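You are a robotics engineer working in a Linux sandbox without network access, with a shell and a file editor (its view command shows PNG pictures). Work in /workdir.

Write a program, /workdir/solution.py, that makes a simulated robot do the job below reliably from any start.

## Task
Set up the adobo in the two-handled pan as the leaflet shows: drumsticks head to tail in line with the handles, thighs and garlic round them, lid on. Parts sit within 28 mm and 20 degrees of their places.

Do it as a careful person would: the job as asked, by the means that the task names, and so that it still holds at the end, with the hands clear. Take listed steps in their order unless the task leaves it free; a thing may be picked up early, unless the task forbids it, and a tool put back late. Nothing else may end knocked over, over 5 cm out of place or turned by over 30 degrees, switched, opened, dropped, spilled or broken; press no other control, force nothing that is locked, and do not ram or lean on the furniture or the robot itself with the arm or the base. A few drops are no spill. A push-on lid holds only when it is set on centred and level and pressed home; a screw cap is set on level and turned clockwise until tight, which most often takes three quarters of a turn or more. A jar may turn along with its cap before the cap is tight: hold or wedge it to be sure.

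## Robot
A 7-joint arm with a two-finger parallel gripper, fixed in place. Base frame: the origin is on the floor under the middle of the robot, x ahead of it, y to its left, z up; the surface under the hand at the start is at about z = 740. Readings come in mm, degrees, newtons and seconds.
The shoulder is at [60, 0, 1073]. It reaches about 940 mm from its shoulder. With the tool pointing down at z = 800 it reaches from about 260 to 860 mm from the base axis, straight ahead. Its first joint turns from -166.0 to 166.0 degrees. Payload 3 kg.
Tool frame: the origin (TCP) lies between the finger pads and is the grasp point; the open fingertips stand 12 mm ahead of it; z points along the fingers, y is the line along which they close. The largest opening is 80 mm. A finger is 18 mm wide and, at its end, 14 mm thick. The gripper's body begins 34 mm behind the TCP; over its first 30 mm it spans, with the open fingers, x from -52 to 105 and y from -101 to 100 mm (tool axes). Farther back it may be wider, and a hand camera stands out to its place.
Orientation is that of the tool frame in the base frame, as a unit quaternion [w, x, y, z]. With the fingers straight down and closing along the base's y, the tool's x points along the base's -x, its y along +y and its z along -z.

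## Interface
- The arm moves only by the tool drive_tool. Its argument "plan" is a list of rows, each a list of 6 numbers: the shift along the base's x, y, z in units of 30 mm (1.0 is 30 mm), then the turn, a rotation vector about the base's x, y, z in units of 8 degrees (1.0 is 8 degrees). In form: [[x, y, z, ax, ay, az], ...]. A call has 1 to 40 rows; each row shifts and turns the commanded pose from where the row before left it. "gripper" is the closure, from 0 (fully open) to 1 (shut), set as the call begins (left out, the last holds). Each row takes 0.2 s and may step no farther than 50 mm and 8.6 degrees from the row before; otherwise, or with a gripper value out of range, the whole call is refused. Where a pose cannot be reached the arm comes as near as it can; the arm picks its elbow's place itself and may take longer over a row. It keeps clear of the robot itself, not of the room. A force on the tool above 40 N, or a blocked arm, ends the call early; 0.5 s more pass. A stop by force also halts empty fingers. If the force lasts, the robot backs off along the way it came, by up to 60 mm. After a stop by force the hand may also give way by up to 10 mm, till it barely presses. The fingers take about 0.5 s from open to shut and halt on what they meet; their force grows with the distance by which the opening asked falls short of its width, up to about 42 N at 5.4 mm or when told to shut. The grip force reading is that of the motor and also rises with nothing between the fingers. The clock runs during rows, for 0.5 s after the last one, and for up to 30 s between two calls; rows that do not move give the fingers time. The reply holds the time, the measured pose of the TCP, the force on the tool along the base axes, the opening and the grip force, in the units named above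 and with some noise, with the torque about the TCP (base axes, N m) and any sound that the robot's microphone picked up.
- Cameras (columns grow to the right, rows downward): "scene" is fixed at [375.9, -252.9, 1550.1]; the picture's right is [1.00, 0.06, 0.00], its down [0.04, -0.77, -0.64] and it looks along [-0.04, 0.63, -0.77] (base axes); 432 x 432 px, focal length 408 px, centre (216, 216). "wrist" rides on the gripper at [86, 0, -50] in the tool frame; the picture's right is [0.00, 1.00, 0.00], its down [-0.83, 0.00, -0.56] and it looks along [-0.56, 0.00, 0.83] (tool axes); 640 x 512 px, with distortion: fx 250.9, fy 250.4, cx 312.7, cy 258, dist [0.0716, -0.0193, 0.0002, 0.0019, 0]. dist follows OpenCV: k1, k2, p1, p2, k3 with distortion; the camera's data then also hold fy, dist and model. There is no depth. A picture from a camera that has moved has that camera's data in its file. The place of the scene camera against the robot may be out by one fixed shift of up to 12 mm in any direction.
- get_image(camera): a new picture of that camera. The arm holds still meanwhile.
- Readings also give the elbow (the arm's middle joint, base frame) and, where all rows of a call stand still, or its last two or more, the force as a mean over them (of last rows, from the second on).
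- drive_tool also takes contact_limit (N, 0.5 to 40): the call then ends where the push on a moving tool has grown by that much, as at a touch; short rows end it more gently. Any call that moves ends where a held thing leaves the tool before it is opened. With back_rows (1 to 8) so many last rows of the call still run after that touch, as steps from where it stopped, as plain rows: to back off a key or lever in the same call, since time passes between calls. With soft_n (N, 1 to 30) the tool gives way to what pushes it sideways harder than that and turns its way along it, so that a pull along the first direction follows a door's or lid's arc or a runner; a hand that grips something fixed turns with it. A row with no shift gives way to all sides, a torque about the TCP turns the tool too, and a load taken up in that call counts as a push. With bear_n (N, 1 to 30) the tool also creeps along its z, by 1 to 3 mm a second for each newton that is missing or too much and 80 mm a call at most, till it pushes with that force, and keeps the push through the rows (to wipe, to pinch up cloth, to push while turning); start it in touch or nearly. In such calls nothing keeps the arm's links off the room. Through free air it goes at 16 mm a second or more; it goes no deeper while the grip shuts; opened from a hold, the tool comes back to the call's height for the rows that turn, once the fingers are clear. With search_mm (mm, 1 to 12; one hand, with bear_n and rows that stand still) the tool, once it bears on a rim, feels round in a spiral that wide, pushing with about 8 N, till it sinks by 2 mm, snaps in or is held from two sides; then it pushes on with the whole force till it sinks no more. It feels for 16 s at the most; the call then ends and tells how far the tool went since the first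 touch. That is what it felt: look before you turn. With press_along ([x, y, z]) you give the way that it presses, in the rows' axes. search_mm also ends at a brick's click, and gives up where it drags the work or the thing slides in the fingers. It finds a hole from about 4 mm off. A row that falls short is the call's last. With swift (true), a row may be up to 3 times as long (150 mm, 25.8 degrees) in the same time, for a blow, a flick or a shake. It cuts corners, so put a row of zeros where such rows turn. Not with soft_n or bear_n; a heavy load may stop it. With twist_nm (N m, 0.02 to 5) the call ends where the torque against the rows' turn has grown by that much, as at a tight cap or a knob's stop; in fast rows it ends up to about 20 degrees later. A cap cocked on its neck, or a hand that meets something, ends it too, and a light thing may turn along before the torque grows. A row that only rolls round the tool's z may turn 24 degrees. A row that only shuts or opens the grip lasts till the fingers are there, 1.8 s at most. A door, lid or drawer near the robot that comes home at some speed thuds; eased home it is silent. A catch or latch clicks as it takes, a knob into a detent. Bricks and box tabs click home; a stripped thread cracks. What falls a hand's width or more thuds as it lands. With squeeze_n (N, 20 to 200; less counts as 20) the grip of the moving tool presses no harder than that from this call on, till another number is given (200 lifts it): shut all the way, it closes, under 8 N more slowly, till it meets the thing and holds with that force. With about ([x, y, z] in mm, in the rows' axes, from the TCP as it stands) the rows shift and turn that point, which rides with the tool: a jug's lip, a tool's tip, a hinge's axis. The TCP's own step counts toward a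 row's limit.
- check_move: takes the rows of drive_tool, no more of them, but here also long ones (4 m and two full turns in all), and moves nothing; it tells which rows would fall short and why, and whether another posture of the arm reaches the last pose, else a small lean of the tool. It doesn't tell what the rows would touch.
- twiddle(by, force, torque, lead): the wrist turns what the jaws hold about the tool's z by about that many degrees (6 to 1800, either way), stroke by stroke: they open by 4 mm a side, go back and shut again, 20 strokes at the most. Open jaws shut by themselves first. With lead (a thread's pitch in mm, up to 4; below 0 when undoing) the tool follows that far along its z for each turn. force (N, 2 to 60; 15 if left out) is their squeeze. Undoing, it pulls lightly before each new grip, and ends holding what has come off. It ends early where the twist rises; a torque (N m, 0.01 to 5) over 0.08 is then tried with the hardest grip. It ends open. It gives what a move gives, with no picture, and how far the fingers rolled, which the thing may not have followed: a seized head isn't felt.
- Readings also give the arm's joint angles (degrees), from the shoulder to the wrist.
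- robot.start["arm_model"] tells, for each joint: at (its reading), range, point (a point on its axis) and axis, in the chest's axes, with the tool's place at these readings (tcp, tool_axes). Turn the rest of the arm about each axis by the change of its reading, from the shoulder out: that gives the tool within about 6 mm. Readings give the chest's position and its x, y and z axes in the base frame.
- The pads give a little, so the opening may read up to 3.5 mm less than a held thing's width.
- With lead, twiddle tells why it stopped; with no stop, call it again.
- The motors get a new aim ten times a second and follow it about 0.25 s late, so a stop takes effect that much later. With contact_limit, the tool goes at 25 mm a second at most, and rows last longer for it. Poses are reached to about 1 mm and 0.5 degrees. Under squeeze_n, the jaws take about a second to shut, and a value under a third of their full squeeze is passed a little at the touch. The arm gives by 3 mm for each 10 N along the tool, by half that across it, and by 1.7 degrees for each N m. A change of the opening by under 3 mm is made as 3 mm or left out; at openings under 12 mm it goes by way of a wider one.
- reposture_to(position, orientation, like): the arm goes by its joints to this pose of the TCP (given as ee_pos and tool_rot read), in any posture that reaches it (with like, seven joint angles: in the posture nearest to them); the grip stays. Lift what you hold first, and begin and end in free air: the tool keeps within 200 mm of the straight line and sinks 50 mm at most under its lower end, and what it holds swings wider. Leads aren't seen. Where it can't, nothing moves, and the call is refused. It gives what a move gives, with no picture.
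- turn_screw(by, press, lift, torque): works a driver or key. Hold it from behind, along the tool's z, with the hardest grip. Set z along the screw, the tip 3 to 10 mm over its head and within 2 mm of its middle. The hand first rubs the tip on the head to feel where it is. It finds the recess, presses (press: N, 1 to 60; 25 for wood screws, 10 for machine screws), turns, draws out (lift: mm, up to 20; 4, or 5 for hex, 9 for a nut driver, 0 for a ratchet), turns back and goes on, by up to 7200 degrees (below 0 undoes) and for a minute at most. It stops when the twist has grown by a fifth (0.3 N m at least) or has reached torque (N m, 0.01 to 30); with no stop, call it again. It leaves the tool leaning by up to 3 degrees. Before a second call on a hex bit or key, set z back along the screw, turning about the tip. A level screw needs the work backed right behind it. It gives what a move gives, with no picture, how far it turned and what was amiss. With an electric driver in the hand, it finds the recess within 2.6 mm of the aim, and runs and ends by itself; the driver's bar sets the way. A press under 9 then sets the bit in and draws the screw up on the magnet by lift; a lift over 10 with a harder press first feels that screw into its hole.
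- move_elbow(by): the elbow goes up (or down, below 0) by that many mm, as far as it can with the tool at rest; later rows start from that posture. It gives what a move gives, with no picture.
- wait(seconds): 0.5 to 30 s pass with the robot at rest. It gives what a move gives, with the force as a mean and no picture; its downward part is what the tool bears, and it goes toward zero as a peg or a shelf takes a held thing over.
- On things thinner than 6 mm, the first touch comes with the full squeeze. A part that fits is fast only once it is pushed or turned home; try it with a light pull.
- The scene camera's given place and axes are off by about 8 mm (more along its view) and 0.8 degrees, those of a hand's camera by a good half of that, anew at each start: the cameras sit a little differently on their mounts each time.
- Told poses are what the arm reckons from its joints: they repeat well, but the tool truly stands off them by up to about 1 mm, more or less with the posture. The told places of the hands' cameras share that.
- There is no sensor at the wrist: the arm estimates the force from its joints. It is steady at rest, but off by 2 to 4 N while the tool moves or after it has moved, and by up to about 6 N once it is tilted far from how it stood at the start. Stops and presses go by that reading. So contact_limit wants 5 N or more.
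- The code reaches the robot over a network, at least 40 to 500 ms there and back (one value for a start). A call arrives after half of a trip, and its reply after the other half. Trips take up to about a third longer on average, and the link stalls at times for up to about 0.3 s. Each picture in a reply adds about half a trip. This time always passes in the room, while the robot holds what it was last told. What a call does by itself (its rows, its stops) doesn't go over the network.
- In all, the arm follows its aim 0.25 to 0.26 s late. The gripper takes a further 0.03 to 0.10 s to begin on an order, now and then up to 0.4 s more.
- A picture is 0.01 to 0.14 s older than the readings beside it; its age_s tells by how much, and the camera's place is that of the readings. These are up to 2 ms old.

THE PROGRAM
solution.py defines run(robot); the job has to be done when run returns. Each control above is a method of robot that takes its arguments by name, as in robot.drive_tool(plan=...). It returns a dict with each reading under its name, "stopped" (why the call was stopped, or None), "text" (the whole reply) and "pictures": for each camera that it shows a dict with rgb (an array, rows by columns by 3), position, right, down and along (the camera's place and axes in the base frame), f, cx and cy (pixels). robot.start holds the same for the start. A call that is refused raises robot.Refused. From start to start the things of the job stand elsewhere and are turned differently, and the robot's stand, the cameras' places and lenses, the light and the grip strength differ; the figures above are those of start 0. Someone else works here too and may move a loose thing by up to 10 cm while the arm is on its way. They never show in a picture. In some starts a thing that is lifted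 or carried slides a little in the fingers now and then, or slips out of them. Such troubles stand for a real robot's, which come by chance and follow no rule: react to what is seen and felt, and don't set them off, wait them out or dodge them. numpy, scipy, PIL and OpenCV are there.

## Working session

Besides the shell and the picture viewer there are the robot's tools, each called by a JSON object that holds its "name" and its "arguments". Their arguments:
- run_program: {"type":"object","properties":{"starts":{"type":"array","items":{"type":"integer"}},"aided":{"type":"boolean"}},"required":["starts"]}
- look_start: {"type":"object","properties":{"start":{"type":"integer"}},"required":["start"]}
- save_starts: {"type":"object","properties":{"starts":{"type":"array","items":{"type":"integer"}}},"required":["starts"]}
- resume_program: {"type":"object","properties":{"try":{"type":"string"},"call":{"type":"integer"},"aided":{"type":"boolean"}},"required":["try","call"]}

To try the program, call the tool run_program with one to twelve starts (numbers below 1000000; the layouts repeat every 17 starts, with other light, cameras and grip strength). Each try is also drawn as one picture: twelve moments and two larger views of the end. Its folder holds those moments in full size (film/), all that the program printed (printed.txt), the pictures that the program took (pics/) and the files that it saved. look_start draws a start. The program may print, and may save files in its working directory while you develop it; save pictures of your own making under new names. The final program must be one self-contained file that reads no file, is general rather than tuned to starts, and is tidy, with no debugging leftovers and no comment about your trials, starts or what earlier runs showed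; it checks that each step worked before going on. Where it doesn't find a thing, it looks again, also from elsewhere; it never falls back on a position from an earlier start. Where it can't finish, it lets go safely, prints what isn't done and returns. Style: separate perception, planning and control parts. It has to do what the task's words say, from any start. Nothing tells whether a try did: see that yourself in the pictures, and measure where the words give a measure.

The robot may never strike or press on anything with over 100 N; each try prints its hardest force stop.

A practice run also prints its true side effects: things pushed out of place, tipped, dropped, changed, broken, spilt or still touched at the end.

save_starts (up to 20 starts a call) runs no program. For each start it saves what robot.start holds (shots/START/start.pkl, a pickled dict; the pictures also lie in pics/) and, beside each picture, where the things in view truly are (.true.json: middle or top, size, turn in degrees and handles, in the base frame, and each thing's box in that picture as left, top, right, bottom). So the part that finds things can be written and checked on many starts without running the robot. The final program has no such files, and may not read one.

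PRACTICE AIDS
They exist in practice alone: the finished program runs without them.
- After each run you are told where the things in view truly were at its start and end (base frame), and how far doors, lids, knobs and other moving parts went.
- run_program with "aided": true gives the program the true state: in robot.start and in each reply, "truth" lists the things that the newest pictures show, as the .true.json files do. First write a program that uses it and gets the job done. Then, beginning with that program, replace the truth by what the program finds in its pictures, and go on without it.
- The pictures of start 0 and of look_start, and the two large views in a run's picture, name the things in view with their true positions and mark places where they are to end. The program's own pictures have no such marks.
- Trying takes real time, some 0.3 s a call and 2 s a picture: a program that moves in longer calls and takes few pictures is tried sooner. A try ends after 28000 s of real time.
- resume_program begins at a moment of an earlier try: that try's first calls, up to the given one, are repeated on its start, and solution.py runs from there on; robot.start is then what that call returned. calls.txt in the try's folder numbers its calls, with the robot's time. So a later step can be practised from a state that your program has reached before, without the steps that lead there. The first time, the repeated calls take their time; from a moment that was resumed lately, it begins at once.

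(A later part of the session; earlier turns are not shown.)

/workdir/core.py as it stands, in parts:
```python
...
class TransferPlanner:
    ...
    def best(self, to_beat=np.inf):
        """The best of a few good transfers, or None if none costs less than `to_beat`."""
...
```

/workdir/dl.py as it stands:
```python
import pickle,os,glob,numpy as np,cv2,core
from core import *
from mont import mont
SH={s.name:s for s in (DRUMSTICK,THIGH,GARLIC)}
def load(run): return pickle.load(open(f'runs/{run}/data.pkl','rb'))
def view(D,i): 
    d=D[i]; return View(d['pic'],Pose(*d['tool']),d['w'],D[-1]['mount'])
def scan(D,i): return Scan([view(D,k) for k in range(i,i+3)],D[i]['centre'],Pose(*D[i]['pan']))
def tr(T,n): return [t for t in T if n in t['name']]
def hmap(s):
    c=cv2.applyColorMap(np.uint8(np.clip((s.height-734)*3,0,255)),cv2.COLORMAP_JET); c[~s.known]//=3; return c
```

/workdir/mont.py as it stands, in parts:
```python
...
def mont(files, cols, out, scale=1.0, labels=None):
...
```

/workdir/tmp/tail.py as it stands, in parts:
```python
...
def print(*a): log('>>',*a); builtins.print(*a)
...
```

{"name": "run_program", "arguments": {"starts": [85,86,87,88], "aided": true}}

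```text
start 85: the program ran to its end; ended at 706 s after 320 calls; force stops 0; side effects: none; picture: runs/020_start85/film.png
truly, at the start (base frame, mm): two handled pan middle [344.0, 442.0, 775.0], turned -40.0 degrees; seasoned chicken drumstick middle [428.0, 141.0, 763.0], turned -46.0 degrees; seasoned chicken drumstick middle [481.0, 192.0, 763.0], turned -46.0 degrees; seasoned chicken drumstick middle [534.0, 244.0, 763.0], turned -46.0 degrees; seasoned chicken thigh middle [580.0, 301.0, 761.0], turned 44.0 degrees; whole garlic head middle [511.0, 71.0, 764.0], turned -46.0 degrees; seasoned chicken thigh middle [643.0, 237.0, 761.0], turned 44.0 degrees; whole garlic head middle [575.0, 134.0, 764.0], turned -46.0 degrees; knobbed pan lid middle [60.0, 709.0, 771.0], turned 29.0 degrees
truly, at the end (base frame, mm): two handled pan middle [344.0, 442.0, 775.0], turned -40.0 degrees; seasoned chicken drumstick middle [346.0, 443.0, 763.0], turned -131.0 degrees; seasoned chicken drumstick middle [300.0, 479.0, 763.0], turned 50.0 degrees; seasoned chicken drumstick middle [392.0, 403.0, 763.0], turned 50.0 degrees; seasoned chicken thigh middle [404.0, 511.0, 761.0], turned -39.0 degrees; whole garlic head middle [268.0, 508.0, 764.0], turned 79.0 degrees; seasoned chicken thigh middle [286.0, 373.0, 761.0], turned 139.0 degrees; whole garlic head middle [424.0, 375.0, 764.0], turned -11.0 degrees; knobbed pan lid middle [346.0, 442.0, 835.0], turned -4.0 degrees
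Looking again: the hand met something on its way down to the drumstick.
Looking again: the drumstick is not where it was.
Looking again: the pan is not where it was.
The adobo is laid out and the lid is on.

start 86: the program ran to its end; ended at 700 s after 336 calls; force stops 0; side effects: none; picture: runs/020_start86/film.png
truly, at the start (base frame, mm): two handled pan middle [395.0, 464.0, 775.0], turned -45.0 degrees; seasoned chicken drumstick middle [497.0, 186.0, 763.0], turned -51.0 degrees; seasoned chicken drumstick middle [555.0, 232.0, 763.0], turned -51.0 degrees; seasoned chicken drumstick middle [612.0, 279.0, 763.0], turned -51.0 degrees; seasoned chicken thigh middle [663.0, 331.0, 761.0], turned 39.0 degrees; whole garlic head middle [573.0, 109.0, 764.0], turned -51.0 degrees; seasoned chicken thigh middle [720.0, 261.0, 761.0], turned 39.0 degrees; whole garlic head middle [643.0, 165.0, 764.0], turned -51.0 degrees; knobbed pan lid middle [122.0, 731.0, 771.0], turned 133.0 degrees; white enamel tray middle [614.0, 234.0, 747.0], turned -51.0 degrees
truly, at the end (base frame, mm): two handled pan middle [395.0, 464.0, 775.0], turned -45.0 degrees; seasoned chicken drumstick middle [395.0, 464.0, 763.0], turned -133.0 degrees; seasoned chicken drumstick middle [356.0, 505.0, 763.0], turned 47.0 degrees; seasoned chicken drumstick middle [441.0, 421.0, 763.0], turned 46.0 degrees; seasoned chicken thigh middle [456.0, 528.0, 761.0], turned -46.0 degrees; whole garlic head middle [323.0, 535.0, 764.0], turned -6.0 degrees; seasoned chicken thigh middle [338.0, 399.0, 761.0], turned 136.0 degrees; whole garlic head middle [471.0, 389.0, 764.0], turned -21.0 degrees; knobbed pan lid middle [397.0, 465.0, 835.0], turned 101.0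 degrees
Looking again: the pan is not where it was.
Looking again: the drumstick is not where it was.
Looking again: the drumstick is not where it was.
Looking again: the drumstick is not where it was.
Looking again: the pan is not where it was.
The adobo is laid out and the lid is on.

start 87: the program ran to its end; ended at 764 s after 335 calls; force stops 0; side effects: none; picture: runs/020_start87/film.png
truly, at the start (base frame, mm): two handled pan middle [335.0, 478.0, 775.0], turned -46.0 degrees; seasoned chicken drumstick middle [424.0, 166.0, 763.0], turned -45.0 degrees; seasoned chicken drumstick middle [488.0, 239.0, 763.0], turned -40.0 degrees; seasoned chicken drumstick middle [535.0, 296.0, 763.0], turned -40.0 degrees; seasoned chicken thigh middle [574.0, 358.0, 761.0], turned 50.0 degrees; whole garlic head middle [531.0, 122.0, 764.0], turned -40.0 degrees; seasoned chicken thigh middle [644.0, 301.0, 761.0], turned 50.0 degrees; whole garlic head middle [588.0, 191.0, 764.0], turned -40.0 degrees; knobbed pan lid middle [40.0, 715.0, 771.0], turned -118.0 degrees; white enamel tray middle [545.0, 252.0, 747.0], turned -40.0 degrees
truly, at the end (base frame, mm): two handled pan middle [335.0, 478.0, 775.0], turned -46.0 degrees; seasoned chicken drumstick middle [297.0, 520.0, 763.0], turned 44.0 degrees; seasoned chicken drumstick middle [332.0, 478.0, 763.0], turned -135.0 degrees; seasoned chicken drumstick middle [378.0, 435.0, 763.0], turned 45.0 degrees; seasoned chicken thigh middle [398.0, 541.0, 761.0], turned -45.0 degrees; whole garlic head middle [261.0, 553.0, 764.0], turned 80.0 degrees; seasoned chicken thigh middle [265.0, 415.0, 761.0], turned 135.0 degrees; whole garlic head middle [406.0, 403.0, 764.0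], turned -11.0 degrees; knobbed pan lid middle [334.0, 480.0, 835.0], turned -147.0 degrees
Looking again: the pan is not where it was.
Looking again: the drumstick is not where it was.
Looking again: the pan is not where it was.
Looking again: the drumstick is not where it was.
Looking again: the drumstick is not where it was.
The adobo is laid out and the lid is on.

start 88: the program ran to its end; ended at 686 s after 322 calls; force stops 0; side effects: none; picture: runs/020_start88/film.png
truly, at the start (base frame, mm): two handled pan middle [294.0, 413.0, 775.0], turned -45.0 degrees; seasoned chicken drumstick middle [384.0, 152.0, 763.0], turned -45.0 degrees; seasoned chicken drumstick middle [437.0, 204.0, 763.0], turned -45.0 degrees; seasoned chicken drumstick middle [489.0, 256.0, 763.0], turned -45.0 degrees; seasoned chicken thigh middle [534.0, 315.0, 761.0], turned 45.0 degrees; whole garlic head middle [457.0, 74.0, 764.0], turned -10.0 degrees; seasoned chicken thigh middle [598.0, 251.0, 761.0], turned 45.0 degrees; whole garlic head middle [534.0, 115.0, 765.0], turned 1.0 degrees; knobbed pan lid middle [5.0, 679.0, 771.0], turned -84.0 degrees; white enamel tray middle [495.0, 212.0, 747.0], turned -45.0 degrees
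truly, at the end (base frame, mm): two handled pan middle [294.0, 413.0, 775.0], turned -45.0 degrees; seasoned chicken drumstick middle [255.0, 454.0, 763.0], turned 44.0 degrees; seasoned chicken drumstick middle [291.0, 413.0, 763.0], turned -135.0 degrees; seasoned chicken drumstick middle [337.0, 372.0, 763.0], turned 46.0 degrees; seasoned chicken thigh middle [351.0, 476.0, 761.0], turned -47.0 degrees; whole garlic head middle [219.0, 487.0, 764.0], turned 50.0 degrees; seasoned chicken thigh middle [233.0, 349.0, 761.0], turned 135.0 degrees; whole garlic head middle [365.0, 341.0, 764.0], turned 1.0 degrees; knobbed pan lid middle [294.0, 414.0, 835.0], turned -114.0 degrees; adobo leaflet middle [539.0, 684.0, 873.0], turned -50.0 degrees
Looking again: the drumstick is not where it was.
Looking again: the pan is not where it was.
Looking again: the drumstick is not where it was.
Looking again: the pan is not where it was.
The adobo is laid out and the lid is on.
```

```bash
cd /workdir; for s in 85 86 87 88; do echo == $s; grep "DROP\|>>\|   !" runs/020_start$s/log.txt | sed -E 's/the force on the tool changed.*got/touch/; s/\[[-0-9\., ]{35,}\] \[\]//' | cut -c1-110; done; grep -A8 "DROP" runs/020_start85/log.txt | head -24 | cut -c1-200
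```

```text
== 85
DROP move piece [ 9. 20.  0.]
DROP move piece [53. 70.  0.]
   ! 50 stopped in row 11: touch [508.1, 123.9, 774.3] [-0.3, 1.0, 1.9] 60.1 
>> Looking again: the hand met something on its way down to the drumstick.
DROP move tray [ -5. -29.   0.]
>> Looking again: the drumstick is not where it was.
DROP move pan [-4. 52.  0.]
DROP move pan [-23.  -2.   0.]
>> Looking again: the pan is not where it was.
DROP move at end lid [-70. -54.   0.]
   ! 311 stopped in row 14: touch [346.6, 442.5, 857.8] [0.4, 3.7, -4.5] 39.0 
>> The adobo is laid out and the lid is on.
== 86
DROP move pan [-53. -16.   0.]
>> Looking again: the pan is not where it was.
DROP move tray [ 56. -32.   0.]
>> Looking again: the drumstick is not where it was.
DROP move piece [-15. -14.   0.]
>> Looking again: the drumstick is not where it was.
DROP move piece [-26. -47.   0.]
>> Looking again: the drumstick is not where it was.
DROP move pan [53. 61.  0.]
>> Looking again: the pan is not where it was.
DROP move at end lid [45. 82.  0.]
   ! 327 stopped in row 13: touch [396.3, 464.1, 858.7] [0.9, -0.7, -5.4] 39.0 
>> The adobo is laid out and the lid is on.
== 87
DROP move pan [28. 55.  0.]
>> Looking again: the pan is not where it was.
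DROP move piece [-16. -35.   0.]
>> Looking again: the drumstick is not where it was.
DROP move pan [27. 23.  0.]
>> Looking again: the pan is not where it was.
DROP move piece [  9. -30.   0.]
>> Looking again: the drumstick is not where it was.
DROP move tray [25. -7.  0.]
>> Looking again: the drumstick is not where it was.
DROP move at end lid [-34.  -4.   0.]
   ! 326 stopped in row 14: touch [333.4, 478.8, 859.4] [-1.0, -0.4, -1.7] 39.0 
>> The adobo is laid out and the lid is on.
== 88
DROP move piece [ 16. -20.   0.]
DROP move tray [73.  5.  0.]
>> Looking again: the drumstick is not where it was.
DROP move pan [-11.  48.   0.]
>> Looking again: the pan is not where it was.
DROP move piece [ 18. -21.   0.]
>> Looking again: the drumstick is not where it was.
DROP move pan [-83. -47.   0.]
>> Looking again: the pan is not where it was.
DROP move at end lid [-13.   9.   0.]
   ! 313 stopped in row 14: touch [293.7, 413.5, 858.6] [-0.2, -0.7, -4.9] 38.9 
>> The adobo is laid out and the lid is on.
DROP move piece [ 9. 20.  0.]
PLAN d(482,192,763 y-47 t0 m0.85) -> shift+42 cost 12.3 grip 5.8 at [11.  3. -1.] z 762 skew -1 lean [-0.  0.] open 45 w 34 | place [ 348. -139.  803.] tilt 0 z 802 lean [-0.  0.] yaw 109>120 16s
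   hover 9 True
   closed 25 32.4 17.1 [-0.3, -0.3, 0.2]
scan 10 call 38 [529. 103.] [345.6 442. ] -40.2 others 72 11s d(518,112,763 y-47 t0 m0.82) d(535,243,763 y-46 t0 m0.87) d(429,140,763 y-46 t0 m0.82) g(511,70,764 y0 t0 m0.84) g(576,133,764 y0 t0 m0.80
   TRUTH ken thigh [643. 237. 761.] y 44.0 t 0 MISSED
scan 13 call 44 [540. 199.] [345.6 442. ] -40.2 others 0 12s d(535,243,763 y-47 t0 m0.86) d(429,141,763 y-46 t0 m0.84) d(519,112,763 y-49 t0 m0.84) g(575,133,764 y0 t0 m0.83) g(511,70,764 y0 t0 m0.78)
PLAN d(429,141,763 y-46 t0 m0.84) -> (0, 0) cost 0.6 grip 0.3 at [-13.   1.   1.] z 764 skew -1 lean [-0.  0.] open 56 w 44 | place [ -0.  -0. 765.] tilt 0 z 766 lean [-0.  0.] yaw 110>-8 3s
DROP move piece [53. 70.  0.]
PLAN d(519,112,763 y-49 t0 m0.84) -> (0, 0) cost 0.6 grip 0.3 at [-17.  -1.   1.] z 764 skew -1 lean [-0.  0.] open 60 w 44 | place [ -0.   0. 765.] tilt 0 z 765 lean [-0.  0.] yaw 114>-8 4s
   hover 16 True
   ! 50 stopped in row 11: the force on the tool changed by as much as was asked; the commanded pose now lies on the row's line, as far along as the tool got [508.1, 123.9, 774.3] [-0.3, 1.0, 1.9] 60.
>> Looking again: the hand met something on its way down to the drumstick.
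scan 17 call 59 [506. 124.] [345.6 442. ] -40.2 others 1 5s d(535,243,763 y-47 t0 m0.90) d(428,141,763 y-48 t0 m0.88) d(519,112,763 y-47 t0 m0.85) g(511,70,764 y0 t0 m0.86) g(576,134,764 y0 t0 m0.83) 
scan 20 call 65 pan [345.8 442. ] -40.2 others 13 3s 
scan 23 call 71 [540. 199.] [345.8 442. ] -40.2 others 0 5s d(536,244,763 y-47 t0 m0.86) d(428,142,763 y-48 t0 m0.85) d(519,112,763 y-48 t0 m0.83) g(576,133,764 y0 t0 m0.74) g(511,70,764 y0 t0 m0.68) 
PLAN d(428,142,763 y-48 t0 m0.85) -> (0, 0) cost 0.6 grip 0.3 at [-13.   1.   1.] z 764 skew -1 lean [-0.  0.] open 56 w 44 | place [ -0.  -0. 765.] tilt 0 z 766 lean [-0.  0.] yaw 109>-8 1s
--
DROP move tray [ -5. -29.   0.]
PLAN d(524,81,763 y-41 t0 m0.83) -> (-50, 0) cost 2.9 grip 0.3 at [-17.  -1.   1.] z 764 skew -1 lean [-0.  0.] open 60 w 44 | place [-59.   0. 773.] tilt 5 z 774 lean [-0. -5.] yaw 126>165 2s
   hover 31 False
>> Looking again: the drumstick is not where it was.
scan 32 call 103 [510.  92.] [345.8 442. ] -40.2 others 53 3s d(519,111,763 y-48 t0 m0.83) d(535,243,763 y-47 t0 m0.86) g(511,71,764 y0 t0 m0.81) g(576,134,764 y0 t0 m0.72)
scan 35 call 109 pan [345.8 441.9] -40.2 others 33 3s d[0,1,763 y-91 t0 m0.78 fit0.07]
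```

```bash
cd /workdir; cat leaf2.py | head -40; ls shots; ls runs/016_start68/film | head -20; cat mont.py
```

```text
import pickle,cv2,numpy as np
outs=pickle.load(open('tmp/rect.pkl','rb'))
g=cv2.cvtColor(outs[0],cv2.COLOR_BGR2GRAY)
src=np.float32([[54,18],[997,15],[1036,720],[20,722]])/0.4
S=6
dst=np.float32([[0,0],[420*S,0],[420*S,297*S],[0,297*S]])
H=cv2.getPerspectiveTransform(src,dst)
ref=cv2.warpPerspective(outs[0],H,(420*S,297*S))
res=[]
for k in [2,3,4]:
    im=cv2.warpPerspective(outs[k],H,(420*S,297*S))
    sift=cv2.SIFT_create(); 
    f=lambda i:cv2.GaussianBlur(cv2.resize(cv2.convertScaleAbs(cv2.cvtColor(i,cv2.COLOR_BGR2GRAY),alpha=1.6),None,fx=1/3,fy=1/3,interpolation=cv2.INTER_AREA),(0,0),0.8)
    k1,d1=sift.detectAndCompute(f(im),None);k2,d2=sift.detectAndCompute(f(ref),None)
    m=[a for a,b in cv2.BFMatcher().knnMatch(d1,d2,2) if a.distance<.8*b.distance]
    p=np.float32([k1[a.queryIdx].pt for a in m])*3+1;q=np.float32([k2[a.trainIdx].pt for a in m])*3+1
    H2,inl=cv2.findHomography(p,q,cv2.RANSAC,4); print(k,inl.sum())
    res.append(cv2.warpPerspective(outs[k],H2@H,(420*S,297*S),flags=cv2.INTER_CUBIC))
avg=(res[1].astype(float)+res[2])/2
x0,y0=1900,330
c=cv2.resize(cv2.convertScaleAbs(avg[y0:y0+600,x0:x0+600],alpha=1.7),None,fx=2,fy=2,interpolation=cv2.INTER_CUBIC)
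cv2.imwrite('tmp/panel4.png',c)
for i in range(0,1200,100):
    cv2.line(c,(i,0),(i,1200),(255,200,0),1);cv2.line(c,(0,i),(1200,i),(255,200,0),1)
    cv2.putText(c,str(i),(i+2,12),0,.45,(255,0,0));cv2.putText(c,str(i),(2,i+12),0,.45,(255,0,0))
cv2.imwrite('tmp/a.png',c)
0
1
10
11
12
13
14
15
16
2
3
4
5
6
7
8
9
00_0s.png
01_28s.png
02_66s.png
03_87s.png
04_114s.png
05_139s.png
06_197s.png
07_239s.png
08_304s.png
09_366s.png
10_493s.png
11_557s.png
import cv2, numpy as np, sys
def mont(files, cols, out, scale=1.0, labels=None):
    ims=[cv2.imread(f) if isinstance(f,str) else f for f in files]
    h=max(i.shape[0] for i in ims); w=max(i.shape[1] for i in ims)
    rows=(len(ims)+cols-1)//cols
    M=np.zeros((rows*h,cols*w,3),np.uint8)
    for k,i in enumerate(ims):
        i=i.copy()
        cv2.putText(i,str(labels[k] if labels else k),(5,20),0,0.7,(0,255,255),2)
        M[k//cols*h:k//cols*h+i.shape[0],k%cols*w:k%cols*w+i.shape[1]]=i
    if scale!=1: M=cv2.resize(M,None,fx=scale,fy=scale,interpolation=cv2.INTER_AREA if scale<1 else cv2.INTER_CUBIC)
    cv2.imwrite(out,M)
```

```bash
cd /workdir; cat > leaf3.py <<'EOF'
from dl import *
import re
# one rectified leaflet per layout, from the wrist pictures, registered onto a reference by SIFT
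outs=pickle.load(open('tmp/rect.pkl','rb'))
src=np.float32([[54,18],[997,15],[1036,720],[20,722]])/0.4; S=1.5
H=cv2.getPerspectiveTransform(src*0.25,np.float32([[0,0],[420*S,0],[420*S,297*S],[0,297*S]]))
ref=cv2.warpPerspective(cv2.resize(outs[3 if 0 else 0],None,fx=.25,fy=.25,interpolation=cv2.INTER_AREA),H,(int(420*S),int(297*S)))
sift=cv2.SIFT_create(); g=lambda i:cv2.normalize(cv2.cvtColor(i,cv2.COLOR_BGR2GRAY),None,0,255,cv2.NORM_MINMAX)
k2,d2=sift.detectAndCompute(g(ref),None); res={}
for f in sorted(glob.glob('runs/01[346]*/data.pkl')):
    n=int(re.search(r'start(\d+)',f)[1])
    if n%17 in res: continue
    D=pickle.load(open(f,'rb')); best=(0,None)
    for i in list(range(0,6))+[9,10,11,12]+[len(D)-3,len(D)-1]:
        v=view(D,i); im=cv2.undistort(v.rgb[...,::-1].copy(),v.K,v.dist); im=cv2.resize(im,None,fx=2,fy=2,interpolation=cv2.INTER_CUBIC)
        k1,d1=sift.detectAndCompute(g(im),None)
        m=[a for a,b in cv2.BFMatcher().knnMatch(d1,d2,2) if a.distance<.8*b.distance]
        if len(m)<12: continue
        H2,inl=cv2.findHomography(np.float32([k1[a.queryIdx].pt for a in m]),np.float32([k2[a.trainIdx].pt for a in m]),cv2.RANSAC,4)
        if H2 is None or inl.sum()<15: continue
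        w=cv2.warpPerspective(im,H2,ref.shape[1::-1]); c=np.corrcoef(g(w)[40:250].ravel(),g(ref)[40:250].ravel())[0,1]
        if c>best[0]: best=(c,w)
    if best[1] is not None: res[n%17]=cv2.normalize(best[1][60:250],None,0,255,cv2.NORM_MINMAX)
print(sorted(res))
mont([res[k] for k in sorted(res)],3,'tmp/a.png',0.8,sorted(res))
EOF
python3 leaf3.py
```

```text
[0, 1, 2, 3, 4, 5, 6, 7, 8, 9, 10, 11, 12, 13, 14, 16]
```

View /workdir/tmp/a.png

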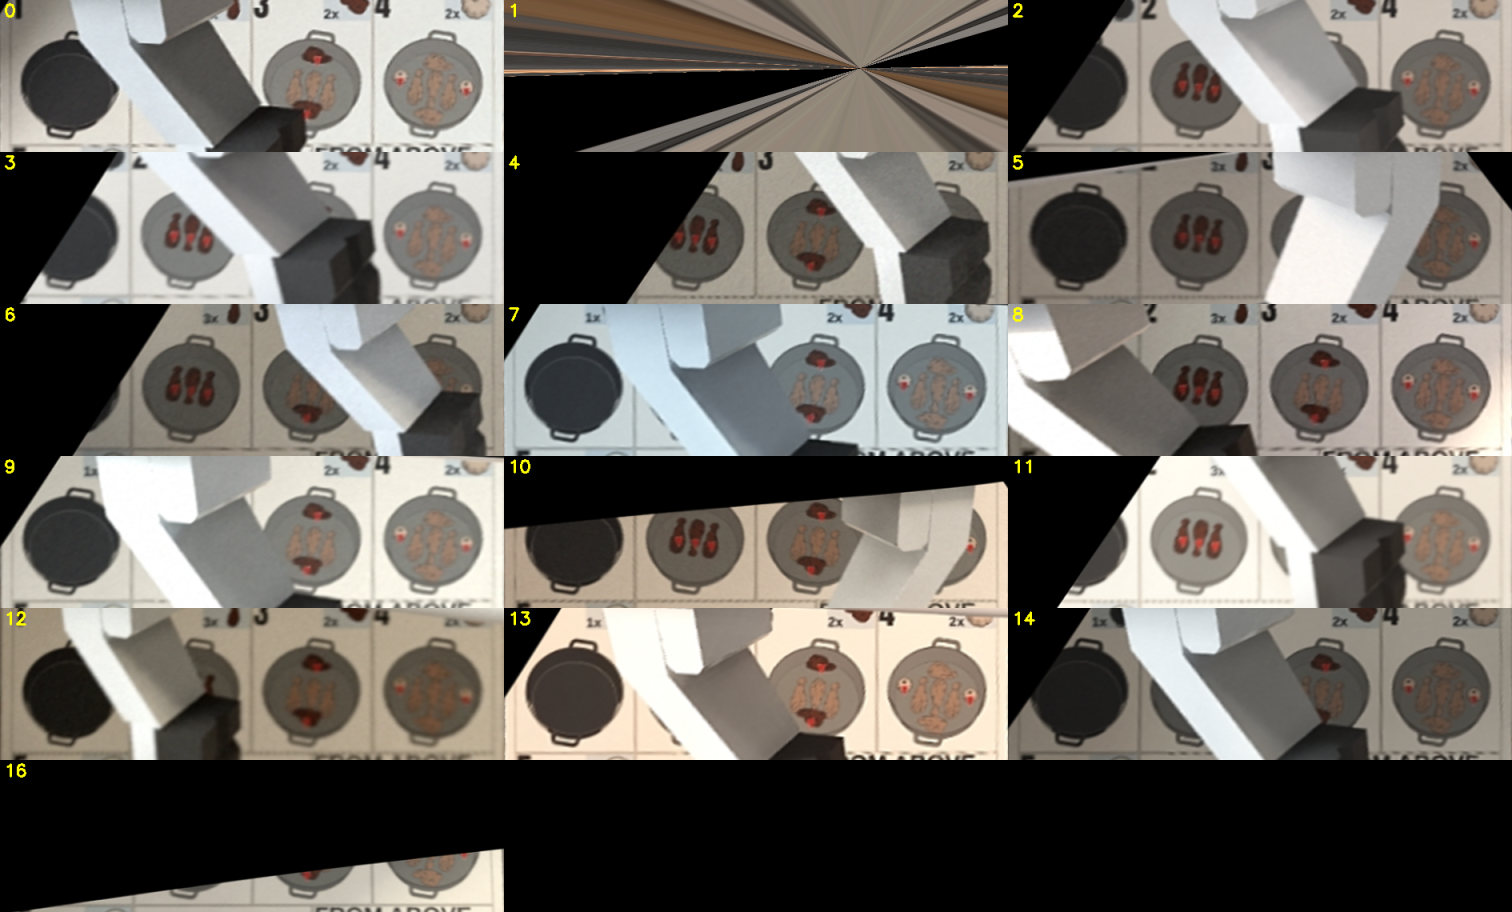

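```bash
cd /workdir; python3 - <<'EOF'
import cv2,json,glob,numpy as np
from mont import mont
ims=[]
for s in (1,15,16):
    f=glob.glob(f'shots/{s}/pics/*scene.png')[0]; im=cv2.imread(f); T=json.load(open(f.replace('.png','.true.json')))
    T=T if isinstance(T,list) else T.get('things',T)
    b=[t for t in T if 'leaflet' in t['name']]
    print(s,b and b[0].get('box'))
    if b:
        l,t,r,bo=map(int,b[0]['box']); im=im[max(t-5,0):bo+5,max(l-5,0):r+5]
    ims.append(cv2.resize(im,None,fx=520/max(im.shape[:2]),fy=520/max(im.shape[:2]),interpolation=cv2.INTER_CUBIC))
mont(ims,3,'tmp/a.png',1,(1,15,16))
EOF
```

```text
1 []
15 []
16 []
```

View /workdir/tmp/a.png

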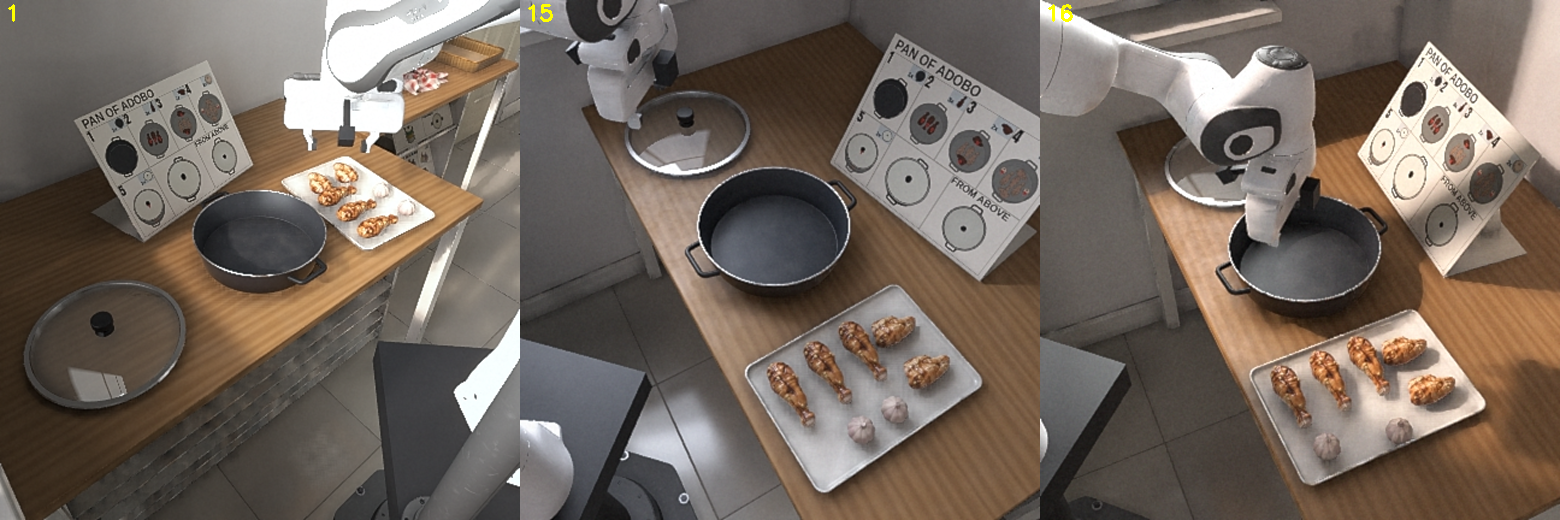

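```bash
cd /workdir; cp -r src src_bak_ctx5; python3 --version; python3 -m pyflakes core.py 2>&1 | head; grep -n '.\{121,\}' src/*.py | cut -c1-175; python3 - <<'EOF'
import re,ast,collections
s=open('/workdir/core.py').read(); t=ast.parse(s)
names=set()
for n in ast.walk(t):
    if isinstance(n,(ast.FunctionDef,ast.ClassDef)): names.add(n.name)
    elif isinstance(n,ast.Name) and isinstance(n.ctx,ast.Store): names.add(n.id)
    elif isinstance(n,ast.Attribute) and isinstance(n.ctx,ast.Store): names.add(n.attr)
    elif isinstance(n,ast.alias): names.add(n.asname or n.name)
    elif isinstance(n,ast.arg): names.add(n.arg)
print([n for n in names if len(re.findall(r'\b'+n+r'\b',s))<2])
EOF
```

```text
Python 3.13.15
python3.13: No module named pyflakes
src/25_shapes.py:18:        skin = np.stack(np.broadcast_arrays(along[:, None], left + (right - left) * across, bottom + (top - bottom) * up), -1)
src/25_shapes.py:26:        self.balance = np.average(skin.mean(1)[:, order], 0, ((right - left) * (top - bottom)).mean(1) * np.gradient(along))
src/35_cookware.py:37:    about a point `pivot` behind the place; each round is (tries, spread of the shift and of the swing, how many go on)."""
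src/35_cookware.py:114:        total = np.maximum(total, cv2.GaussianBlur(marks[..., 0], (0, 0), 22) * cv2.GaussianBlur(marks[..., 1], (0, 0), 22))
src/35_cookware.py:156:    rings = ((KNOB_RADIUS, 0.0, 15), (LID_RADIUS, LID_FLANGE + 1.0 - LID_HEIGHT, 9), (LID_RADIUS - 10.0, LID_FLANGE + 1.0 - LID_HEIGHT, 9))
src/35_cookware.py:160:    knobs = [at_height(_best_cell(grid, np.mean([_ring_scores(view, grid, z, (KNOB_RADIUS,)) for view in views], 0), 200.0)[0], z)
src/35_cookware.py:166:    knob, axis = _narrow_down(fine, np.array(knobs), axes, 0.0, [(60, 2.0 * 0.8 ** k, 0.02 * 0.8 ** k, 8 - k) for k in range(8)])
src/40_pieces.py:78:        step = np.linalg.solve(weighted @ slopes + np.diag([0.007] * 3 + stiffness), weighted @ misses[..., None])[..., 0]
src/40_pieces.py:123:        poses = [piece.pose for piece in pieces if piece.shape is self.shape and piece.tilt < 15.0 and piece.match > 0.7]
src/40_pieces.py:155:            share = np.maximum(unit(np.einsum("ni,nij->nj", view.camera.p - p, R)) @ self.shape.normals.T - 0.35, 0.0) * seen
src/40_pieces.py:184:        p = np.vstack([Grid(top, 9.0, 1.0).points(floor + GARLIC.rest_height).reshape(-1, 3) for floor in (FLOOR_Z, TABLE_Z)])
src/40_pieces.py:195:            (16, 2.5, 0.12, 16), (24, 2.0, 0.12, 8), (32, 1.5, 0.1, 5), (40, 1.0, 0.08, 3), (48, 0.7, 0.06, 2), (48, 0.5, 0.04, 1)))
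src/40_pieces.py:204:        shown = np.mean([[cue(view, edges, p[:, None], stems[:, None]) for cue in (self._outline_shown, self._stem_shown)]
src/40_pieces.py:236:    chicken = [ChickenFitter(scan, shape, ndimage.binary_closing(tint > 0.075, disc(2)), looks) for shape in (DRUMSTICK, THIGH)]
src/40_pieces.py:237:    fits = filter(None, (fitter.fit(top) for fitter in (*chicken, GarlicFitter(scan, tint < 0.11)) for top in fitter.tops()))
src/45_scene.py:31:    rings = [(tray_outline(inset, 3.0)[0], z) for inset, z in ((0.0, TRAY_RIM_Z), (4.5, TRAY_RIM_Z), (8.5, FLOOR_Z + 6.0))]
src/50_viewplan.py:74:        if 250.0 < level_distance(scan[0], SHOULDER) < 880.0 and min(level_distance(scan[0], place) for place in seen) > 170.0:
src/55_plan.py:93:    turned = (around @ hand_axes(_square_yaw(piece) + skew) for skew in range(0, 360, 30 if piece.shape.standing else 180))
src/55_plan.py:266:        costs = self.FALL_COST * fall + _tightness(fingers) + _tightness(body) + _tightness(floor) + 0.3 * _tightness(room)
src/57_choose.py:12:    SHIFTS = ((0, 0), (3, 0), (-3, 0), (0, 3), (0, -3), (7, 0), (-7, 0), (0, 7), (0, -7), (13, 0), (-13, 0), (0, 13), (0, -13))
src/57_choose.py:35:        loose = sorted((piece for piece in scene.pieces if piece not in placed.values()), key=lambda piece: -piece.pose.p[2])
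src/57_choose.py:44:            yield from self._ways_into_pan(sorted(pieces, key=lambda piece: level_distance(piece.pose.p, SHOULDER)), slot)
['__matmul__']
```

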